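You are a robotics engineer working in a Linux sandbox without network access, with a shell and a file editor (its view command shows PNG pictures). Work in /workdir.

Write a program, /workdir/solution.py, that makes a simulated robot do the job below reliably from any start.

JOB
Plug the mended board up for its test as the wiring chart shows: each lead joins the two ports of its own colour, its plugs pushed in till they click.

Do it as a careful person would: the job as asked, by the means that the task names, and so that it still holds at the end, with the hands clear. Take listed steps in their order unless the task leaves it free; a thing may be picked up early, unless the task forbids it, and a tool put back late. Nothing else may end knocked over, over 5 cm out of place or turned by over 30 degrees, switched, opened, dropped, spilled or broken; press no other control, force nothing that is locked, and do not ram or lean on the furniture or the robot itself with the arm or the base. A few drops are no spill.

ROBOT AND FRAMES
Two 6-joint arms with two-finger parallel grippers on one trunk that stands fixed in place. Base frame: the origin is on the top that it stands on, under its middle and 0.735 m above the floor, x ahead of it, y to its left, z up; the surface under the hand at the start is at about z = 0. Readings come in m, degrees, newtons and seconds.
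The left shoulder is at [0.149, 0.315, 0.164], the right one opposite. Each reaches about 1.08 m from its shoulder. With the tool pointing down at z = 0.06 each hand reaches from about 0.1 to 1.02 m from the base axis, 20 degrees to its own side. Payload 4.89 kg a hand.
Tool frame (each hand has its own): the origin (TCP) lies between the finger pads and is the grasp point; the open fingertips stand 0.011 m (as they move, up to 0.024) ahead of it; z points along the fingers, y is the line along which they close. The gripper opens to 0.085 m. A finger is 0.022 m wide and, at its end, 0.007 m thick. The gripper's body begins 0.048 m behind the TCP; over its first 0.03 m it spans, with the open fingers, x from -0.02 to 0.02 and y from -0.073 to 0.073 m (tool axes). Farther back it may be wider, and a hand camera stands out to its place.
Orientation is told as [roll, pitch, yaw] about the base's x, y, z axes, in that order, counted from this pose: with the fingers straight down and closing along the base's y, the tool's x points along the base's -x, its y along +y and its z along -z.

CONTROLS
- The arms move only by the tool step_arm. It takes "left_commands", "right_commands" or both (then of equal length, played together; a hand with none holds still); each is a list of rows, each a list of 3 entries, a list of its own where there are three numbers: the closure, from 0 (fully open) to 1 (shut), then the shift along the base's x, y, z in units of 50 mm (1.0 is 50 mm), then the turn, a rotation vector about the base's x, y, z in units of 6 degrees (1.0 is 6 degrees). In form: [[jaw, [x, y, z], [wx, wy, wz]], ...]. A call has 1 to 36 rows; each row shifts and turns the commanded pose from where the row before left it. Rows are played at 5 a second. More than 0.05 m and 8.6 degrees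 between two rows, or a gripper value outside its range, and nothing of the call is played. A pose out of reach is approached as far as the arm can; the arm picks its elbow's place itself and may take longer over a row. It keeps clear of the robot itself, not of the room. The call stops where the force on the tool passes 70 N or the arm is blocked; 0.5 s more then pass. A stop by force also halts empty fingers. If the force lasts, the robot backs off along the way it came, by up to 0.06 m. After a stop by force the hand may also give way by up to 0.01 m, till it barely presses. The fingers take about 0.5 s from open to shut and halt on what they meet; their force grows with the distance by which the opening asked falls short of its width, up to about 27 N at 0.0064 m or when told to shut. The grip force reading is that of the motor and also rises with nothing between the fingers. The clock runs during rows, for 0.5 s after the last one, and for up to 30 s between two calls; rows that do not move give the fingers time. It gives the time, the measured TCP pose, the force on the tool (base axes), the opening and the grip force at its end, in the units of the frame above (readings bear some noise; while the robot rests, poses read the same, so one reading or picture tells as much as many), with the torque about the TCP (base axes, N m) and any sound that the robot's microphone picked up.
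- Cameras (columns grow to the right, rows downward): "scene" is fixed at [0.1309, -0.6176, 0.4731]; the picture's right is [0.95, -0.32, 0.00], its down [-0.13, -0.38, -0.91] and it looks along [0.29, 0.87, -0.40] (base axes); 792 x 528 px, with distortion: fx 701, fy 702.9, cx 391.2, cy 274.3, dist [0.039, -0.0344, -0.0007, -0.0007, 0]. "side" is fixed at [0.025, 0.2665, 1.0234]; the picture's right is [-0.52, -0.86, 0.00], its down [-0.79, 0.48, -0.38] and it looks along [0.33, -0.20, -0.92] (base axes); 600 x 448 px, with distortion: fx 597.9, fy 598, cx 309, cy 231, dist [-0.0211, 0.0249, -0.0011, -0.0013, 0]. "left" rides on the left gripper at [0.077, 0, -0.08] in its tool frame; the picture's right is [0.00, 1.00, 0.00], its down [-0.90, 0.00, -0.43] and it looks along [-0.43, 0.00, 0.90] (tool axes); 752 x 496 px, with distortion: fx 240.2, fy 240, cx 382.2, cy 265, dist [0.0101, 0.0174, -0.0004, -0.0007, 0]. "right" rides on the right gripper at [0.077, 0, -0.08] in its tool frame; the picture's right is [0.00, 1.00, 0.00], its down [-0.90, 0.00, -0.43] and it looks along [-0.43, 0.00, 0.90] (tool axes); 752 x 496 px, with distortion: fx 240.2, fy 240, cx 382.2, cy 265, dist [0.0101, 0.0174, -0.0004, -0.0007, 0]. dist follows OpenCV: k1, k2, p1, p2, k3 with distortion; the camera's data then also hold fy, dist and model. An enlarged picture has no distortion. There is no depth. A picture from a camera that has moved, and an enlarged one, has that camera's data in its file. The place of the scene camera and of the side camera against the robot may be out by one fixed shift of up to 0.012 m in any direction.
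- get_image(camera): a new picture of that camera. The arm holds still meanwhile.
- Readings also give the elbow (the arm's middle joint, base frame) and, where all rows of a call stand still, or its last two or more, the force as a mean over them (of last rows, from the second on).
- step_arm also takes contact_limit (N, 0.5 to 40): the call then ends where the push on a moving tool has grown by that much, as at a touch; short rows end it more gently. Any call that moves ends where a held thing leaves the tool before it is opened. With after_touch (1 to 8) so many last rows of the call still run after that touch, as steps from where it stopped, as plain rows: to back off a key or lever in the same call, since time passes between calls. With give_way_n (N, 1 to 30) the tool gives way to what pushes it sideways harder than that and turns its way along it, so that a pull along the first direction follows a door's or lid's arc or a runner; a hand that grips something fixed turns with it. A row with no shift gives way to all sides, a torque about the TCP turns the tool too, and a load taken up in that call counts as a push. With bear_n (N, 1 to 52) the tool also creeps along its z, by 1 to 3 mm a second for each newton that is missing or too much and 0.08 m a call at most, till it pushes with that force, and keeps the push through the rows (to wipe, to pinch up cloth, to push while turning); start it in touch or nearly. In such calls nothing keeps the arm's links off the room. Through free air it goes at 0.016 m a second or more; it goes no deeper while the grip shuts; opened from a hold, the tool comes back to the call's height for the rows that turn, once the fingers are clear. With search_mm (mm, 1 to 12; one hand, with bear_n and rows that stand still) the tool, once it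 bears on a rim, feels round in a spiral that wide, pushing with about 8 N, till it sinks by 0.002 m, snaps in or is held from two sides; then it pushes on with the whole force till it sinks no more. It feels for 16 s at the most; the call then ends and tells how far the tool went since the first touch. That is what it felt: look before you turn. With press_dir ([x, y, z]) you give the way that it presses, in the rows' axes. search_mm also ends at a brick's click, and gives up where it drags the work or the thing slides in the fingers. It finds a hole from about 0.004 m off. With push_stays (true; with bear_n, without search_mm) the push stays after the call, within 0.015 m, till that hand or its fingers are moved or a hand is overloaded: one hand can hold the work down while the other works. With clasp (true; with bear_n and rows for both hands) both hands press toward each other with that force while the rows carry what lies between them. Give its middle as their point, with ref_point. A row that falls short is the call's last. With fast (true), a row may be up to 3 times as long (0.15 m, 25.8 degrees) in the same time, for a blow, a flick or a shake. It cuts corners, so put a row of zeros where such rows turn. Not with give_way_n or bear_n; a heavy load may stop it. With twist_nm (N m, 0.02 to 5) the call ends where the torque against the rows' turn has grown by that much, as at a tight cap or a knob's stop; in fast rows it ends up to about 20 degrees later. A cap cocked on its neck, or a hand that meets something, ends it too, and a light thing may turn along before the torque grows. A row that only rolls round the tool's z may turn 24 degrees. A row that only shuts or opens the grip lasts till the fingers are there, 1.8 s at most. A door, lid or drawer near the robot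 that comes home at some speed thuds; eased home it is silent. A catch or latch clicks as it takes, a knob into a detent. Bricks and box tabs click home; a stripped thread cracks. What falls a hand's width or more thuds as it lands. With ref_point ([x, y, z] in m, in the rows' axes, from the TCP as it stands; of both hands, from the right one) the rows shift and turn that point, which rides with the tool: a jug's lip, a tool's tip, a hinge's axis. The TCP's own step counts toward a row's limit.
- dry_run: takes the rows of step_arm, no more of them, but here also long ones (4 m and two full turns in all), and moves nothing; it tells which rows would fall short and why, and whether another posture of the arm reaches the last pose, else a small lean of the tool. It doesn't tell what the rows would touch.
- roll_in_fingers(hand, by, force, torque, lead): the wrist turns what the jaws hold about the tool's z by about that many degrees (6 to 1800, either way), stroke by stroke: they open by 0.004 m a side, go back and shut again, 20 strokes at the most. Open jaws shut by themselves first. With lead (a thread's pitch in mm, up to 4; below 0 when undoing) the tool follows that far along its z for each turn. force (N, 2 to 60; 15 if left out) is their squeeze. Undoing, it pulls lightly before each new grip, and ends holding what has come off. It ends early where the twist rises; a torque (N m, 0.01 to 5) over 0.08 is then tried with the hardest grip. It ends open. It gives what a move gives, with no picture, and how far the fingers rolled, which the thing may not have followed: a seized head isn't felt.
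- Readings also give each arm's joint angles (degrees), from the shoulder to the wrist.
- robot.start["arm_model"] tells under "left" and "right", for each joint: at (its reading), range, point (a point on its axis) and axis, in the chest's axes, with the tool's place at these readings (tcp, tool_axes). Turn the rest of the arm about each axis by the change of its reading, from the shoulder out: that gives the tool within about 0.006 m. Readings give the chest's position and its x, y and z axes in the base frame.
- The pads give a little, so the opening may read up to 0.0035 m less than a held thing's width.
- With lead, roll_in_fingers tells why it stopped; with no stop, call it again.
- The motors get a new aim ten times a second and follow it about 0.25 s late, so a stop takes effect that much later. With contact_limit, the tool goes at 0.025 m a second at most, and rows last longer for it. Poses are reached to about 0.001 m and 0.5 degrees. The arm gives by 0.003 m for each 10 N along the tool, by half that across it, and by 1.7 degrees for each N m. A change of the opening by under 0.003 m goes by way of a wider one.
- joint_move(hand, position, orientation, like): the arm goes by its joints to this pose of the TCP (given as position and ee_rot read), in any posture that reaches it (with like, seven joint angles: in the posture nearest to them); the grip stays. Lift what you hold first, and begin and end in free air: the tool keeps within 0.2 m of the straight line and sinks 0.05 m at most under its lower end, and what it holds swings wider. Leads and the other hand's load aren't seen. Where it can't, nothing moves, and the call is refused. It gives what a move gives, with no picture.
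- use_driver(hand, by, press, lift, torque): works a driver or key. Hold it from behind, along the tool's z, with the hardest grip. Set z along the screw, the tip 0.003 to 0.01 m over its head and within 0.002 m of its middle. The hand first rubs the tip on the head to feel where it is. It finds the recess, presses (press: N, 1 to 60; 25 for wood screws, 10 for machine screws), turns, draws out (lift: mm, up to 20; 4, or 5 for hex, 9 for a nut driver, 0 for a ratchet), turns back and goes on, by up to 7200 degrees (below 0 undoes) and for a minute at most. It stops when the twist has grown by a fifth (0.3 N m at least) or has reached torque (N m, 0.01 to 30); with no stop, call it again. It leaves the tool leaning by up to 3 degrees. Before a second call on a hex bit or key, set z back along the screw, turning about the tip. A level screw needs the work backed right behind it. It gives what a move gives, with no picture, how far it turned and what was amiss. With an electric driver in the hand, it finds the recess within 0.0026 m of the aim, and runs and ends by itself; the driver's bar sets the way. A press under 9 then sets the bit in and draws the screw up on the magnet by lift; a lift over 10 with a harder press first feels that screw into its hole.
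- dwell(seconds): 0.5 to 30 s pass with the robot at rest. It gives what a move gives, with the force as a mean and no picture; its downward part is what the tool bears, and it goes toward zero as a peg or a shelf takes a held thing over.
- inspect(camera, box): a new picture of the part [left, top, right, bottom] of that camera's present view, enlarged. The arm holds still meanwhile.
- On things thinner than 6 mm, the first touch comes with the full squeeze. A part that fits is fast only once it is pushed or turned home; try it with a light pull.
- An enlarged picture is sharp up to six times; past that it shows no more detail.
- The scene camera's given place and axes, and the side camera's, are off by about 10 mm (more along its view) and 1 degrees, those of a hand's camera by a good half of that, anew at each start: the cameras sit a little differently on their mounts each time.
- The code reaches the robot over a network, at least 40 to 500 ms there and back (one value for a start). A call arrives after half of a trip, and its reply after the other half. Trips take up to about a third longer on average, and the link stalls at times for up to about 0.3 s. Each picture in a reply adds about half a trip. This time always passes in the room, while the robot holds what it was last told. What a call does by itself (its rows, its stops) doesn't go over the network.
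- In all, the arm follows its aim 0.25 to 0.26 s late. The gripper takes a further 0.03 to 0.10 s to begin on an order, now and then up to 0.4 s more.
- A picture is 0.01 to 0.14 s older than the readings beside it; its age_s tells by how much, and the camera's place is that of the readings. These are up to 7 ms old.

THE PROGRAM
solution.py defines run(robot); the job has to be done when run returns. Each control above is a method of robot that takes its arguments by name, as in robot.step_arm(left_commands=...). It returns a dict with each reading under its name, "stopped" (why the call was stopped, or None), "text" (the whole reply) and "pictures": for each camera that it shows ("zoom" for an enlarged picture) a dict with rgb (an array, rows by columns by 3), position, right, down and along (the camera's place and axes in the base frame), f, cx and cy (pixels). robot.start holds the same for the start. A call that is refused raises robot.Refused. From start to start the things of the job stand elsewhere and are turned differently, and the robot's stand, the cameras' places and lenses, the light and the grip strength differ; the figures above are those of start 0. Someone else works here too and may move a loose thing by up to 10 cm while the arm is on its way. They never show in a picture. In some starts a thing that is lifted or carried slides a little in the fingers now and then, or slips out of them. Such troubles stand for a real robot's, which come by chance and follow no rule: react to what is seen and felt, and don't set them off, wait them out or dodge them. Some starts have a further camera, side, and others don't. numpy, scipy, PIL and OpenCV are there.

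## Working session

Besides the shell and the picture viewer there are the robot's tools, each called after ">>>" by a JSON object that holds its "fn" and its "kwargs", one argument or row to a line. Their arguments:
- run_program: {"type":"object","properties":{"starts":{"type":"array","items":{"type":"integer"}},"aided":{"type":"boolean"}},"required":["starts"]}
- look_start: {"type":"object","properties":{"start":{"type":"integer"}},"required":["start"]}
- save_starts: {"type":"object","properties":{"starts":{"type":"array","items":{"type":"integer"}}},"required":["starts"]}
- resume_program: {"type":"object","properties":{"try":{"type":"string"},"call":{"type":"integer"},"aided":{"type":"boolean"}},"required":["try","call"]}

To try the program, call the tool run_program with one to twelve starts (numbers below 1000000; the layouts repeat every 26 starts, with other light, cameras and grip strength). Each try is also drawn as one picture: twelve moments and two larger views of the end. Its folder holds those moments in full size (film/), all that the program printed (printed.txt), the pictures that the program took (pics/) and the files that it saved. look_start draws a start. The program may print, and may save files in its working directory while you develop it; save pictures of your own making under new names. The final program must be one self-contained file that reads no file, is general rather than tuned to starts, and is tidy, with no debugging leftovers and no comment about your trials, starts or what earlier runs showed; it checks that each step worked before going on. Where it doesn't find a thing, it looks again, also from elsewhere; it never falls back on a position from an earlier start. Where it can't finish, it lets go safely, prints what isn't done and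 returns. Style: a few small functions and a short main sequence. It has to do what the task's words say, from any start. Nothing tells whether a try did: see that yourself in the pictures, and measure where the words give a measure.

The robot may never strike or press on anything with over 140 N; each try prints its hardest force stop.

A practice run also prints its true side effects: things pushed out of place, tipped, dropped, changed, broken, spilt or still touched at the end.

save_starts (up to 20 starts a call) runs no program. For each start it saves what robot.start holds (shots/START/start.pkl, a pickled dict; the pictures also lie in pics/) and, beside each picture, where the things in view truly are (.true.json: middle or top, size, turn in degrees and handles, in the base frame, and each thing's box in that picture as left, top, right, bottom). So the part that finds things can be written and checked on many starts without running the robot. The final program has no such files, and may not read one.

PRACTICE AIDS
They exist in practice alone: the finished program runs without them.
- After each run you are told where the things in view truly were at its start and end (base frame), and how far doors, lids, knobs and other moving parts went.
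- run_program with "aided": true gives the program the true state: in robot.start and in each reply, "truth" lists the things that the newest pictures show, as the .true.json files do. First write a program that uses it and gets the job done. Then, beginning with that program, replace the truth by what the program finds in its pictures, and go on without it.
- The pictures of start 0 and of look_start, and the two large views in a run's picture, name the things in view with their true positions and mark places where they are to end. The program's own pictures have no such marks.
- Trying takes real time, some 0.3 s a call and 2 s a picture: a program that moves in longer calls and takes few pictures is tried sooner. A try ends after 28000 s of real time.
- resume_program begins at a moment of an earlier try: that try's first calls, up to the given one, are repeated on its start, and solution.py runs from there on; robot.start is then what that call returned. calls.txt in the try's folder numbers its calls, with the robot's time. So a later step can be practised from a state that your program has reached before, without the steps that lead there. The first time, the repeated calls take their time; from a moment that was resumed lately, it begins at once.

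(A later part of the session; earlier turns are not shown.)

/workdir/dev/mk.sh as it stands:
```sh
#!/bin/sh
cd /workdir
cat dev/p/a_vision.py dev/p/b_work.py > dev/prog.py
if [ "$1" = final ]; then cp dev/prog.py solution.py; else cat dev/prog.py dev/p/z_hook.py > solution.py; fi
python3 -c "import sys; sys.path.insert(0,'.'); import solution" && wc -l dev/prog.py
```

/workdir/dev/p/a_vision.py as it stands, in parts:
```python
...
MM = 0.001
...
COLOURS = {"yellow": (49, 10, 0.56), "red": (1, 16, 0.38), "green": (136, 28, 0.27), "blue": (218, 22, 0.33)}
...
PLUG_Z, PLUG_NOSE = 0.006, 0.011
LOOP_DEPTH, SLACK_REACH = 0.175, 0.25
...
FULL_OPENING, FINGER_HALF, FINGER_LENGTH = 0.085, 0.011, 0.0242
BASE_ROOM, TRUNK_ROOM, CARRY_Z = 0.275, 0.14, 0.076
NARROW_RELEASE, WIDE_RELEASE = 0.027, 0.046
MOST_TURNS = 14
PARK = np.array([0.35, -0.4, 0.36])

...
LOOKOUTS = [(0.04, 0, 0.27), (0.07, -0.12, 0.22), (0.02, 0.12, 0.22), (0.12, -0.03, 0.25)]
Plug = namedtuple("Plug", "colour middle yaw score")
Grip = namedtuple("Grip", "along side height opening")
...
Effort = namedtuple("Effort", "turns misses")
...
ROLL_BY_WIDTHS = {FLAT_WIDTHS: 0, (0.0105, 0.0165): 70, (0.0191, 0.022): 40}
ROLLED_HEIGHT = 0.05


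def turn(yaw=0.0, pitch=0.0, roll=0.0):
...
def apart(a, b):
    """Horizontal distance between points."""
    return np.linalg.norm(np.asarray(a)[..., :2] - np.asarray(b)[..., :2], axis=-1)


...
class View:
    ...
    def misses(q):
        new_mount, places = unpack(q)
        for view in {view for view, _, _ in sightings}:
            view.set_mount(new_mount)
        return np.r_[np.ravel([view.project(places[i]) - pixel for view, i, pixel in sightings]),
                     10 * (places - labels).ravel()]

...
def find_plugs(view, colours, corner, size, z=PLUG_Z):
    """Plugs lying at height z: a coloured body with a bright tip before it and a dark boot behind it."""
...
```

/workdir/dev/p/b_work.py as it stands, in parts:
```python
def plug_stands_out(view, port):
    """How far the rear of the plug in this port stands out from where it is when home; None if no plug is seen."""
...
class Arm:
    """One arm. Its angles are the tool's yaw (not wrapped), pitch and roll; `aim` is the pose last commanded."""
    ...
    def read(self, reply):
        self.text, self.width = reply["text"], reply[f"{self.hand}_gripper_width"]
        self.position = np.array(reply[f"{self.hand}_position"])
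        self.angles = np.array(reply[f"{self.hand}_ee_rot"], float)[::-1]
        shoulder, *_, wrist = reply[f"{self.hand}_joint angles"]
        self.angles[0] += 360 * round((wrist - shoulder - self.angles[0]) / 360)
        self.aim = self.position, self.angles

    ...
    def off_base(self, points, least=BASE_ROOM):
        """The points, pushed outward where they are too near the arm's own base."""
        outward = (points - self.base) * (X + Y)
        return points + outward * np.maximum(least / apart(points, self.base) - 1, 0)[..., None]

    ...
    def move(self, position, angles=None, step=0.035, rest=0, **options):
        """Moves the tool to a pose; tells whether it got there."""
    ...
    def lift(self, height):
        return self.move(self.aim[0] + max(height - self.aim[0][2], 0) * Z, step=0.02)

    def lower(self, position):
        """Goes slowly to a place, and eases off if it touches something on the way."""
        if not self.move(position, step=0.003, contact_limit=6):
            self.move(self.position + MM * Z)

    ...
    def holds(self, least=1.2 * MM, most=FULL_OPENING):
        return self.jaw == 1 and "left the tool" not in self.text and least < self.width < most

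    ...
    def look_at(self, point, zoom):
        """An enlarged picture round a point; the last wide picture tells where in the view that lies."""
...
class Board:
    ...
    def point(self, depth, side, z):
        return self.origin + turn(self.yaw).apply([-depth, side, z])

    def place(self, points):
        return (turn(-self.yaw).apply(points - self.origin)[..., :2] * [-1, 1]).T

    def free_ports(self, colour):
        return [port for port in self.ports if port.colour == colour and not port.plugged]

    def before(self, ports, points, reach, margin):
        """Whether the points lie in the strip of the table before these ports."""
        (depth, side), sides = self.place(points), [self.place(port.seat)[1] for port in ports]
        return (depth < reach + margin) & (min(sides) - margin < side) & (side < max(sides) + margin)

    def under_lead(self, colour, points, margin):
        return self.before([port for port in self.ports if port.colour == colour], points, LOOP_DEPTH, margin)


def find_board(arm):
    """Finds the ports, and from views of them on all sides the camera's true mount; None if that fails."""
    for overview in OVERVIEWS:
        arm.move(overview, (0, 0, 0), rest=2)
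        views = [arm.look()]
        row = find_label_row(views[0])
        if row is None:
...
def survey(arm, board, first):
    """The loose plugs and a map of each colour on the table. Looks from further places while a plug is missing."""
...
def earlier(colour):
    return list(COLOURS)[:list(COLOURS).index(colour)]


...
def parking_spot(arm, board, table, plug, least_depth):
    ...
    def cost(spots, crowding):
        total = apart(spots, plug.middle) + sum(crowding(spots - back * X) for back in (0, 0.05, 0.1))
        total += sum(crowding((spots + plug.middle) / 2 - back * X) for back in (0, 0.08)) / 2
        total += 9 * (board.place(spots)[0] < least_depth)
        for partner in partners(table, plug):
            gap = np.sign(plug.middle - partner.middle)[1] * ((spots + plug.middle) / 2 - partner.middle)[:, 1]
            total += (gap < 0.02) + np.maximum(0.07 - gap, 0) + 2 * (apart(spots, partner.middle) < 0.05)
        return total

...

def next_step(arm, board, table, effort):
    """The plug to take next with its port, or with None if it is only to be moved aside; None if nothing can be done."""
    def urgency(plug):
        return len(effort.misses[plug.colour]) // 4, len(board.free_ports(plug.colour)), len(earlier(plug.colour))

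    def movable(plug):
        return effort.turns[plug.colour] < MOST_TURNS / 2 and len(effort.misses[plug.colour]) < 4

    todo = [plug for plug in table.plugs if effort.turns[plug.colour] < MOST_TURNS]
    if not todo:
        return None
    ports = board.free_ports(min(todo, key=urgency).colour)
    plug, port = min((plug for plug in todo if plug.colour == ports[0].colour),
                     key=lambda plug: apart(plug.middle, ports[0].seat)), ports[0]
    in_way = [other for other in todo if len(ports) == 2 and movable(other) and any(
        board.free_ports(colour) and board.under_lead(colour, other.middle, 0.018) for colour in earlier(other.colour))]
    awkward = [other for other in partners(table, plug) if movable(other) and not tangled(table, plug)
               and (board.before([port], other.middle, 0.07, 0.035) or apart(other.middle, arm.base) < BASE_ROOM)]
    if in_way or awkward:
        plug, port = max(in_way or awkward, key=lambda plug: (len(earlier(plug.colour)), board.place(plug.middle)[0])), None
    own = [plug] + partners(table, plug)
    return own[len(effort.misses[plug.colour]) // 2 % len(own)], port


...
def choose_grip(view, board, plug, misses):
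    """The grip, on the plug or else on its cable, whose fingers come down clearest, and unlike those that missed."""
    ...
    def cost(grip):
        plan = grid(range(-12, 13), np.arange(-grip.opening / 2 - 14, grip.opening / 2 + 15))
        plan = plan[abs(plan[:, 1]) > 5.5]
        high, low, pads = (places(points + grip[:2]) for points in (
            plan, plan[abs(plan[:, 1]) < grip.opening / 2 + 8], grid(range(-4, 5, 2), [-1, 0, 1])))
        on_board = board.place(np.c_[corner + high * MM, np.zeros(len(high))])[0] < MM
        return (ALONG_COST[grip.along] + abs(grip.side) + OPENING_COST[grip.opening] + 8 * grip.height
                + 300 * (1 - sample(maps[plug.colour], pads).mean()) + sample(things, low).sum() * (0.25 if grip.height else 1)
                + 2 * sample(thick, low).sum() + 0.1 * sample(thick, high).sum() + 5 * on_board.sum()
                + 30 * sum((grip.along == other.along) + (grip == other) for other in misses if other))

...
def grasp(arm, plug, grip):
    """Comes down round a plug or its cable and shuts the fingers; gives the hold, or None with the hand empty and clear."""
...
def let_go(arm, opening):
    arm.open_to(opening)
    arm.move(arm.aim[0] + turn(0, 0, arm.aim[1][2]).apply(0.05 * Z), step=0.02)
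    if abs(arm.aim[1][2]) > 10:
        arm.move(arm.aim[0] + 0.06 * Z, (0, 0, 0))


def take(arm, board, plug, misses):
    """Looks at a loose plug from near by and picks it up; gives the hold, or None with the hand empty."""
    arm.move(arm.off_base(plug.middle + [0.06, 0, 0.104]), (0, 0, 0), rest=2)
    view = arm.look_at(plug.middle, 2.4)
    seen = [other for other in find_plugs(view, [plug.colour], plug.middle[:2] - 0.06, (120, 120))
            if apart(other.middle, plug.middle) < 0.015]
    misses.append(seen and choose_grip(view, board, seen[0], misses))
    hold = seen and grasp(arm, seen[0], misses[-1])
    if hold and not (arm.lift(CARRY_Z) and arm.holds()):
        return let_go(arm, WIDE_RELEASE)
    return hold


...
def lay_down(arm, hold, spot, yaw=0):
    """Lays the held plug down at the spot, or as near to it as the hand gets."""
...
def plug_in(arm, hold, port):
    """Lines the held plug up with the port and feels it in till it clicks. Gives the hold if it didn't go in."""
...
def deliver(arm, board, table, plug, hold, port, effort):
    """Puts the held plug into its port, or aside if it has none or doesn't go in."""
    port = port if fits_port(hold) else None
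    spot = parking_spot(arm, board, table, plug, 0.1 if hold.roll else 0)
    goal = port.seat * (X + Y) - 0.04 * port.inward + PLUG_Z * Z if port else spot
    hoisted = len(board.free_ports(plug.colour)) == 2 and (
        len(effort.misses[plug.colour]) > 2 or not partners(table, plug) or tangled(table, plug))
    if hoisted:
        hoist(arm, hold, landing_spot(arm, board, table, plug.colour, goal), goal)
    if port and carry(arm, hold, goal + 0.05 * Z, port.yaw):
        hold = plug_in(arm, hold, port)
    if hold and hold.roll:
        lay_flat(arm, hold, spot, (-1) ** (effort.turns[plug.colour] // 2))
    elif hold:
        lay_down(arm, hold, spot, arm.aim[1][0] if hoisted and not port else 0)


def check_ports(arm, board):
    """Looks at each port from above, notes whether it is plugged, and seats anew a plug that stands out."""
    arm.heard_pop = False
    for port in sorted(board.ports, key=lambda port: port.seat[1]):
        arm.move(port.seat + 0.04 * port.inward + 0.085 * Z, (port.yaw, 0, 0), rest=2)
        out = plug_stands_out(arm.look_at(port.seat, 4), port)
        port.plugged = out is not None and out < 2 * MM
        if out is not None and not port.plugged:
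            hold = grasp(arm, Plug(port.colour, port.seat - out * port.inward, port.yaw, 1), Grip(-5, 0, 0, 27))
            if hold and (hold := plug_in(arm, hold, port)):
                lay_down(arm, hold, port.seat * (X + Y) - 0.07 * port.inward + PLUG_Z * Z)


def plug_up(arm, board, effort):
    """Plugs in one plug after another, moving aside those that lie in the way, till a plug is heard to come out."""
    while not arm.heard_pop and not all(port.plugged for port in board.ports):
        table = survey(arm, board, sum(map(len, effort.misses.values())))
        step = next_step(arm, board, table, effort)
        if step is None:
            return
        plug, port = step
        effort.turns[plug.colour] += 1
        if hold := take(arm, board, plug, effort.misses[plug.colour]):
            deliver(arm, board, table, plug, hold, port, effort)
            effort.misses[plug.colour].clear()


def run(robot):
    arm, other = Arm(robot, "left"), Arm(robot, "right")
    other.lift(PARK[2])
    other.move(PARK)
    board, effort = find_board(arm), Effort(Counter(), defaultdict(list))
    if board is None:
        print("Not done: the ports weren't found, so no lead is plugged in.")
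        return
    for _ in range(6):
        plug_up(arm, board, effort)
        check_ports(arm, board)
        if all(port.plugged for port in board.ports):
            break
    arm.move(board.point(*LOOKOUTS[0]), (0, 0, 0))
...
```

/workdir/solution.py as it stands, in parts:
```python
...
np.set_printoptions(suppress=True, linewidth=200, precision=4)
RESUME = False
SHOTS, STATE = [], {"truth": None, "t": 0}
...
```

```bash
cd /workdir && cp dev/p/b_work.py dev/p/b_work_v3.py && cp dev/p/a_vision.py dev/p/a_vision_v3.py && python3 - <<'EOF'
import re
p='dev/p/b_work.py'; s=open(p).read()
def rep(a,b):
    global s
    assert s.count(a)==1,(a,s.count(a)); s=s.replace(a,b)

rep('''    def under_lead(self, colour, points, margin):
        return self.before([port for port in self.ports if port.colour == colour], points, LOOP_DEPTH, margin)
''','''    def under_lead(self, colour, points, margin):
        """Whether the points lie where this colour's lead comes to lie, or too near its ports for the fingers."""
        ports = [port for port in self.ports if port.colour == colour]
        return self.before(ports, points, LOOP_DEPTH, margin) | self.before(ports, points, 0.04, 0.038)

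    def blocks(self, points):
        """Whether the points lie over the board or over a seated plug."""
        return np.any([self.place(points)[0] < MM]
                      + [self.before([port], points, 0.022, 0.01) for port in self.ports if port.plugged], 0)
''')
rep('''            gap = np.sign(plug.middle - partner.middle)[1] * ((spots + plug.middle) / 2 - partner.middle)[:, 1]
''','''            gap = np.min([np.sign(plug.middle - partner.middle)[1] * (at - partner.middle)[:, 1]
                          for at in (spots, (spots + plug.middle) / 2)], 0)
''')
rep('''def next_step(arm, board, table, effort):
    """The plug to take next with its port, or with None if it is only to be moved aside; None if nothing can be done."""
    def urgency(plug):
        return len(effort.misses[plug.colour]) // 4, len(board.free_ports(plug.colour)), len(earlier(plug.colour))

    def movable(plug):
        return effort.turns[plug.colour] < MOST_TURNS / 2 and len(effort.misses[plug.colour]) < 4

    todo = [plug for plug in table.plugs if effort.turns[plug.colour] < MOST_TURNS]
    if not todo:
        return None
    ports = board.free_ports(min(todo, key=urgency).colour)
    plug, port = min((plug for plug in todo if plug.colour == ports[0].colour),
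                     key=lambda plug: apart(plug.middle, ports[0].seat)), ports[0]
''','''def stuck_port(board, table, effort):
    """The plugged port of a lead whose other plug isn't seen or can't be taken, if there is one."""
    for port in board.ports:
        if port.plugged and board.free_ports(port.colour) and effort.turns[port.colour] < MOST_TURNS and (
                len(effort.misses[port.colour]) >= MOST_MISSES or all(plug.colour != port.colour for plug in table.plugs)):
            return port
    return None


def next_step(arm, board, table, effort):
    """The plug to take next with its port, or with None if it is only to be moved aside; None if nothing can be done."""
    def urgency(plug):
        return len(effort.misses[plug.colour]) // MOST_MISSES, len(board.free_ports(plug.colour)), len(earlier(plug.colour))

    def movable(plug):
        return effort.turns[plug.colour] < MOST_TURNS / 2 and len(effort.misses[plug.colour]) < MOST_MISSES

    if port := stuck_port(board, table, effort):
        return Plug(port.colour, port.seat, port.yaw, 1), port
    todo = [plug for plug in table.plugs if effort.turns[plug.colour] < MOST_TURNS]
    if not todo:
        return None
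    ports = board.free_ports(min(todo, key=urgency).colour)
    plug, port = min((plug for plug in todo if plug.colour == ports[0].colour),
                     key=lambda plug: abs(plug.middle - ports[0].seat)[1]), ports[0]
''')
rep('''        on_board = board.place(np.c_[corner + high * MM, np.zeros(len(high))])[0] < MM
''','''        blocked = board.blocks(np.c_[corner + high * MM, np.zeros(len(high))])
''')
rep("5 * on_board.sum()","5 * blocked.sum()")
rep('''def take(arm, board, plug, misses):
    """Looks at a loose plug from near by and picks it up; gives the hold, or None with the hand empty."""
    arm.move(arm.off_base(plug.middle + [0.06, 0, 0.104]), (0, 0, 0), rest=2)
    view = arm.look_at(plug.middle, 2.4)
    seen = [other for other in find_plugs(view, [plug.colour], plug.middle[:2] - 0.06, (120, 120))
            if apart(other.middle, plug.middle) < 0.015]
    misses.append(seen and choose_grip(view, board, seen[0], misses))
    hold = seen and grasp(arm, seen[0], misses[-1])
    if hold and not (arm.lift(CARRY_Z) and arm.holds()):
        return let_go(arm, WIDE_RELEASE)
    return hold
''','''def take(arm, board, table, plug, misses):
    """Looks at a loose plug from near by and picks it up; gives the hold, or None with the hand empty."""
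    arm.move(arm.off_base(plug.middle + [0.06, 0, 0.104]), (0, 0, 0), rest=2)
    view = arm.look_at(plug.middle, 2.4)
    seen = [other for other in find_plugs(view, [plug.colour], plug.middle[:2] - 0.06, (120, 120))
            if apart(other.middle, plug.middle) < 0.015]
    grip = seen and choose_grip(view, board, seen[0], misses)
    misses.append(grip)
    may_hide_another = len(table.plugs) < sum(not port.plugged for port in board.ports)
    hold = grip and (may_hide_another and grasp(arm, seen[0], grip._replace(height=STACKED_HEIGHT))
                     or grasp(arm, seen[0], grip))
    if hold and not (arm.lift(CARRY_Z) and arm.holds()):
        return let_go(arm, WIDE_RELEASE)
    return hold


def unplug(arm, port, out=0):
    """Pulls the plug out of a port; gives the hold, or None with the hand empty."""
    arm.move(port.seat + 0.085 * Z, (port.yaw, 0, 0))
    hold = grasp(arm, Plug(port.colour, port.seat - out * port.inward, port.yaw, 1), SEATED_GRIP)
    if not hold:
        return None
    port.plugged = False
    if not (arm.move(arm.aim[0] - 0.02 * port.inward, step=0.005) and arm.holds()):
        return let_go(arm, NARROW_RELEASE)
    arm.heard_pop = False
    return hold
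''')
rep('''    """Puts the held plug into its port, or aside if it has none or doesn't go in."""
''','''    """Puts the held plug into its port, or aside if it has none or doesn't go in; tells whether that went as meant."""
''')
rep('''        lay_down(arm, hold, spot, arm.aim[1][0] if hoisted and not port else 0)
''','''        lay_down(arm, hold, spot, arm.aim[1][0] if hoisted and not port else 0)
    return port is None or port.plugged
''')
i=s.index('def check_ports'); 
s=s[:i]+'''def check_ports(arm, board):
    """Looks at each port from above and seats anew a plug that stands out; tells whether all plugs were home."""
    arm.heard_pop, home = False, []
    for port in sorted(board.ports, key=lambda port: port.seat[1]):
        arm.move(port.seat + 0.04 * port.inward + 0.085 * Z, (port.yaw, 0, 0), rest=2)
        out = plug_stands_out(arm.look_at(port.seat, 4), port)
        port.plugged = out is not None and out < 0.9 * MM
        home.append(port.plugged)
        hold = out is not None and not port.plugged and unplug(arm, port, out)
        if hold and (hold := plug_in(arm, hold, port)):
            lay_down(arm, hold, port.seat * (X + Y) - 0.07 * port.inward + PLUG_Z * Z)
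    return all(home)


def plug_up(arm, board, effort):
    """Plugs in one plug after another, moving aside those that lie in the way, till a plug is heard to come out."""
    while not arm.heard_pop and not all(port.plugged for port in board.ports):
        table = survey(arm, board, sum(map(len, effort.misses.values())))
        step = next_step(arm, board, table, effort)
        if step is None:
            return
        plug, port = step
        effort.turns[plug.colour] += 1
        hold = unplug(arm, port) if port and port.plugged else take(arm, board, table, plug, effort.misses[plug.colour])
        if hold and deliver(arm, board, table, plug, hold, port, effort):
            effort.misses[plug.colour].clear()


def do_job(arm, other):
    """Gives the colours of the leads that aren't plugged in at both ends."""
    other.lift(PARK[2])
    other.move(PARK)
    board, effort = find_board(arm), Effort(Counter(), defaultdict(list))
    if board is None:
        print("The ports weren't found.")
        return list(COLOURS)
    for _ in range(MOST_ROUNDS):
        plug_up(arm, board, effort)
        if check_ports(arm, board):
            break
    arm.move(board.point(*LOOKOUTS[0]), (0, 0, 0))
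    return [colour for colour in COLOURS if board.free_ports(colour)]


def run(robot):
    arm = Arm(robot, "left")
    try:
        undone = do_job(arm, Arm(robot, "right"))
    except robot.Refused as refusal:
        if arm.holds():
            arm.lower(arm.position * (X + Y) + (FINGER_LENGTH + 2 * MM) * Z)
        let_go(arm, NARROW_RELEASE)
        print(f"Not done: the leads aren't all plugged in and checked, as the robot refused a call: {refusal}")
        return
    print(f"Not done: not plugged in at both ends: {', '.join(undone)}." if undone else "All four leads are plugged in.")
'''
open(p,'w').write(s)

p='dev/p/a_vision.py'; s=open(p).read()
rep("MOST_TURNS = 14\n","MOST_MISSES, MOST_TURNS, MOST_ROUNDS = 4, 14, 6\n")
rep("ROLLED_HEIGHT = 0.05\n","ROLLED_HEIGHT = 0.05\nSEATED_GRIP, STACKED_HEIGHT = Grip(-5, 0, 0, 27), 14\n")
open(p,'w').write(s)
EOF
echo "_wrap('unplug', lambda o, *a: o)" > /tmp/add && sed -i "/^_wrap('take'/r /tmp/add" dev/p/z_hook.py; dev/mk.sh; cat dev/t_plan.py; cat dev/sum.py; grep -n "17[3-7]\.\|15[0-3]\.[0-9] s" runs/021_start47/calls.txt
```

```text
810 dev/prog.py
import sys,pickle,cv2,time; sys.path.insert(0,'/workdir/dev')
from prog import *
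from sm import load
class R: start=pickle.load(open('/workdir/shots/1/start.pkl','rb'))
def board_of(d):
    P=sorted(pickle.load(open(d+'/ports.pkl','rb')),key=lambda p:p[1][1])
    return Board([p[0] for p in P],np.array([p[1]+[.021,0,0] for p in P]))
if __name__=='__main__':
  for d in sys.argv[1:]:
    S=load(d); b=board_of(d); s=[s for s in S if s['tag']=='survey'][0]
    arm=Arm(R,'left'); arm.move=lambda *a,**k:True; arm.look=lambda:View(s,s['mount'])
    T=survey(arm,b,0); plug,port=next_step(arm,b,T,Effort(Counter(),defaultdict(list))); sp=parking_spot(arm,b,T,plug,0)
    f=lambda p:(b.place(p)*1000).round().astype(int)
    print(d[5:],len(T.plugs),''.join(sorted({p.colour[0] for p in T.plugs if tangled(T,p)})),plug.colour,f(plug.middle),port and port.colour,'spot',f(sp),'land',f(landing_spot(arm,b,T,plug.colour,sp)))
import sys,re,glob
for d in sorted(sum([glob.glob(f'runs/{a}*') for a in sys.argv[1:]],[]),key=lambda d:(d[:8],int(d.split('start')[1]))):
    try: L=open(d+'/log.txt').read().split('\n')
    except Exception: print(d,'no log'); continue
    o='';
    for l in L:
        if l.startswith('next_step'):
            m=re.search(r't=(\S+) (\w)\(.*-> (\w+|\[)',l)
            o+=' '+(m[2].upper() if m[3]=='[' else m[2]) if m else ' NONE'
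        if l.startswith('choose_grip'):
            g=eval(re.search(r'\) (\(.*?\)) true',l)[1])
            if g[0]!=-5 or g[2] or g[3]!=34: o+=f"({g[0]},{g[2]},{g[3]})"
        if l.startswith('choose_pose'):
            if ' None' in l: o+='[nopose]'
            else:
                a=[float(x) for x in re.findall(r'array\(\[(.*?)\]',l)[1].split(',')]
                if a[1]: o+=f'[lean{a[1]:.0f}]'
                if abs(a[0])>120: o+=f'[yaw{a[0]:.0f}]'
        if l.startswith('take') and 'Hold' not in l: o+='!miss@'+re.search(r't=(\d+)',l)[1]
        if l.startswith('hoist'): o+='^' if 'True' in l else '^!'
        if l.startswith('lay_flat'): o+='!tip'+l.split()[2]+('+' if l.split()[3]=='1' else '-')
        if l.startswith('held_pose'):
            n=int(re.search(r'n=(\d+)',l)[1]); p=float(re.search(r'\] (\S+) n=',l)[1])
            o+='.' if n>=8 and abs(p)<6 else f'<n{n},p{p:.0f}>'
        if l.startswith('plug_in') and 'FAILED' in l: o+='!fail@'+re.search(r't=(\d+)',l)[1]
        if l.startswith('plug_stands_out'):
            v=l.split()[3]; o+=' '+v if v=='None' or abs(float(v))>.8 else '+'
        if 'left the tool' in l: o+='!DROP'
        if 'out of reach' in l: o+='!reach'
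        if 'pop' in l: o+='!pop'
        if 'thud' in l: o+='!thud'
        if l.startswith('    mv') and 'stopped' in l and 'snap' not in l and 'left the tool' not in l: o+='!stop' if 'first touch' not in l else '!nosnap'
        if 'Traceback' in l: o+=' CRASH'
    print(d[5:],o)
85:85 152.4 s step_arm
86:86 152.6 s get_image
99:99 173.4 s step_arm
100:100 174.6 s step_arm
101:101 176.9 s step_arm
102:102 177.0 s get_image
607:607 1151.6 s step_arm
608:608 1152.8 s step_arm
617:617 1173.8 s step_arm
```

```bash
cd /workdir && sed -i 's/^RESUME = False/RESUME = True/' solution.py && sed -i "s|        if l.startswith('hoist')|        if l.startswith('unplug'): o+='[unplug]' if 'Hold' in l else '[unplug!]'\n        if l.startswith('hoist')|" dev/sum.py
```

```text
(no output)
```

>>> {"fn": "resume_program", "kwargs": {
  "try": "021_start47",
  "call": 101,
  "aided": true
}}

```text
start 47: the program ran to its end; ended at 499 s after 198 calls; force stops 0; side effects: none; picture: runs/023_start47/film.png
truly, at the start (base frame, m): blue lead middle [0.201, 0.065, 0.003]; blue plug middle [0.284, 0.123, 0.006], turned -70.0 degrees; blue plug middle [0.302, 0.075, 0.006], turned -70.0 degrees; green lead middle [0.23, 0.296, 0.003]; green plug middle [0.306, 0.363, 0.006], turned -64.0 degrees; green plug middle [0.329, 0.317, 0.006], turned -64.0 degrees; yellow lead middle [0.224, -0.126, 0.003]; yellow plug middle [0.307, -0.068, 0.006], turned -70.0 degrees; yellow plug middle [0.324, -0.117, 0.006], turned -70.0 degrees; red lead middle [0.185, 0.185, 0.003]; red plug middle [0.255, 0.258, 0.006], turned -59.0 degrees; red plug middle [0.282, 0.213, 0.006], turned -59.0 degrees; wiring chart middle [0.602, 0.178, 0.133], turned -90.0 degrees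; new copper stator middle [0.41, 0.715, 0.019], turned -90.0 degrees; red scrap tray middle [0.32, 0.595, 0.014], turned -90.0 degrees; blower motor leaflet middle [0.584, 0.88, 0.133], turned -90.0 degrees
truly, at the end (base frame, m): blue lead middle [0.306, 0.334, 0.031]; blue plug middle [0.379, 0.236, 0.032], turned -90.0 degrees; blue plug middle [0.379, 0.425, 0.032], turned -90.0 degrees; green lead middle [0.286, 0.255, 0.016]; green plug middle [0.379, 0.32, 0.032], turned -90.0 degrees; green plug middle [0.379, 0.192, 0.032], turned -90.0 degrees; yellow lead middle [0.286, 0.085, 0.017]; yellow plug middle [0.379, 0.148, 0.032], turned -90.0 degrees; yellow plug middle [0.379, 0.02, 0.032], turned -91.0 degrees; red lead middle [0.292, 0.011, 0.019]; red plug middle [0.379, 0.104, 0.032], turned -90.0 degrees; red plug middle [0.379, -0.085, 0.032], turned -90.0 degrees; wiring chart middle [0.602, 0.178, 0.133], turned -90.0 degrees; power board leaflet middle [0.549, -0.49, 0.133], turned -90.0 degrees; white block capacitor middle [0.325, -0.32, 0.018], turned -90.0 degrees; blue relay middle [0.325, -0.25, 0.014], turned -90.0 degrees
All four leads are plugged in.
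```

```bash
cd /workdir && python3 dev/sum.py 023; dev/mk.sh
```

```text
023_start47  None+ None+ None None None None R(-32,0,14)!stop R(-5,4,34)^<n10,p-10> R. g!reach G. G. B. B.++++++++
810 dev/prog.py
```

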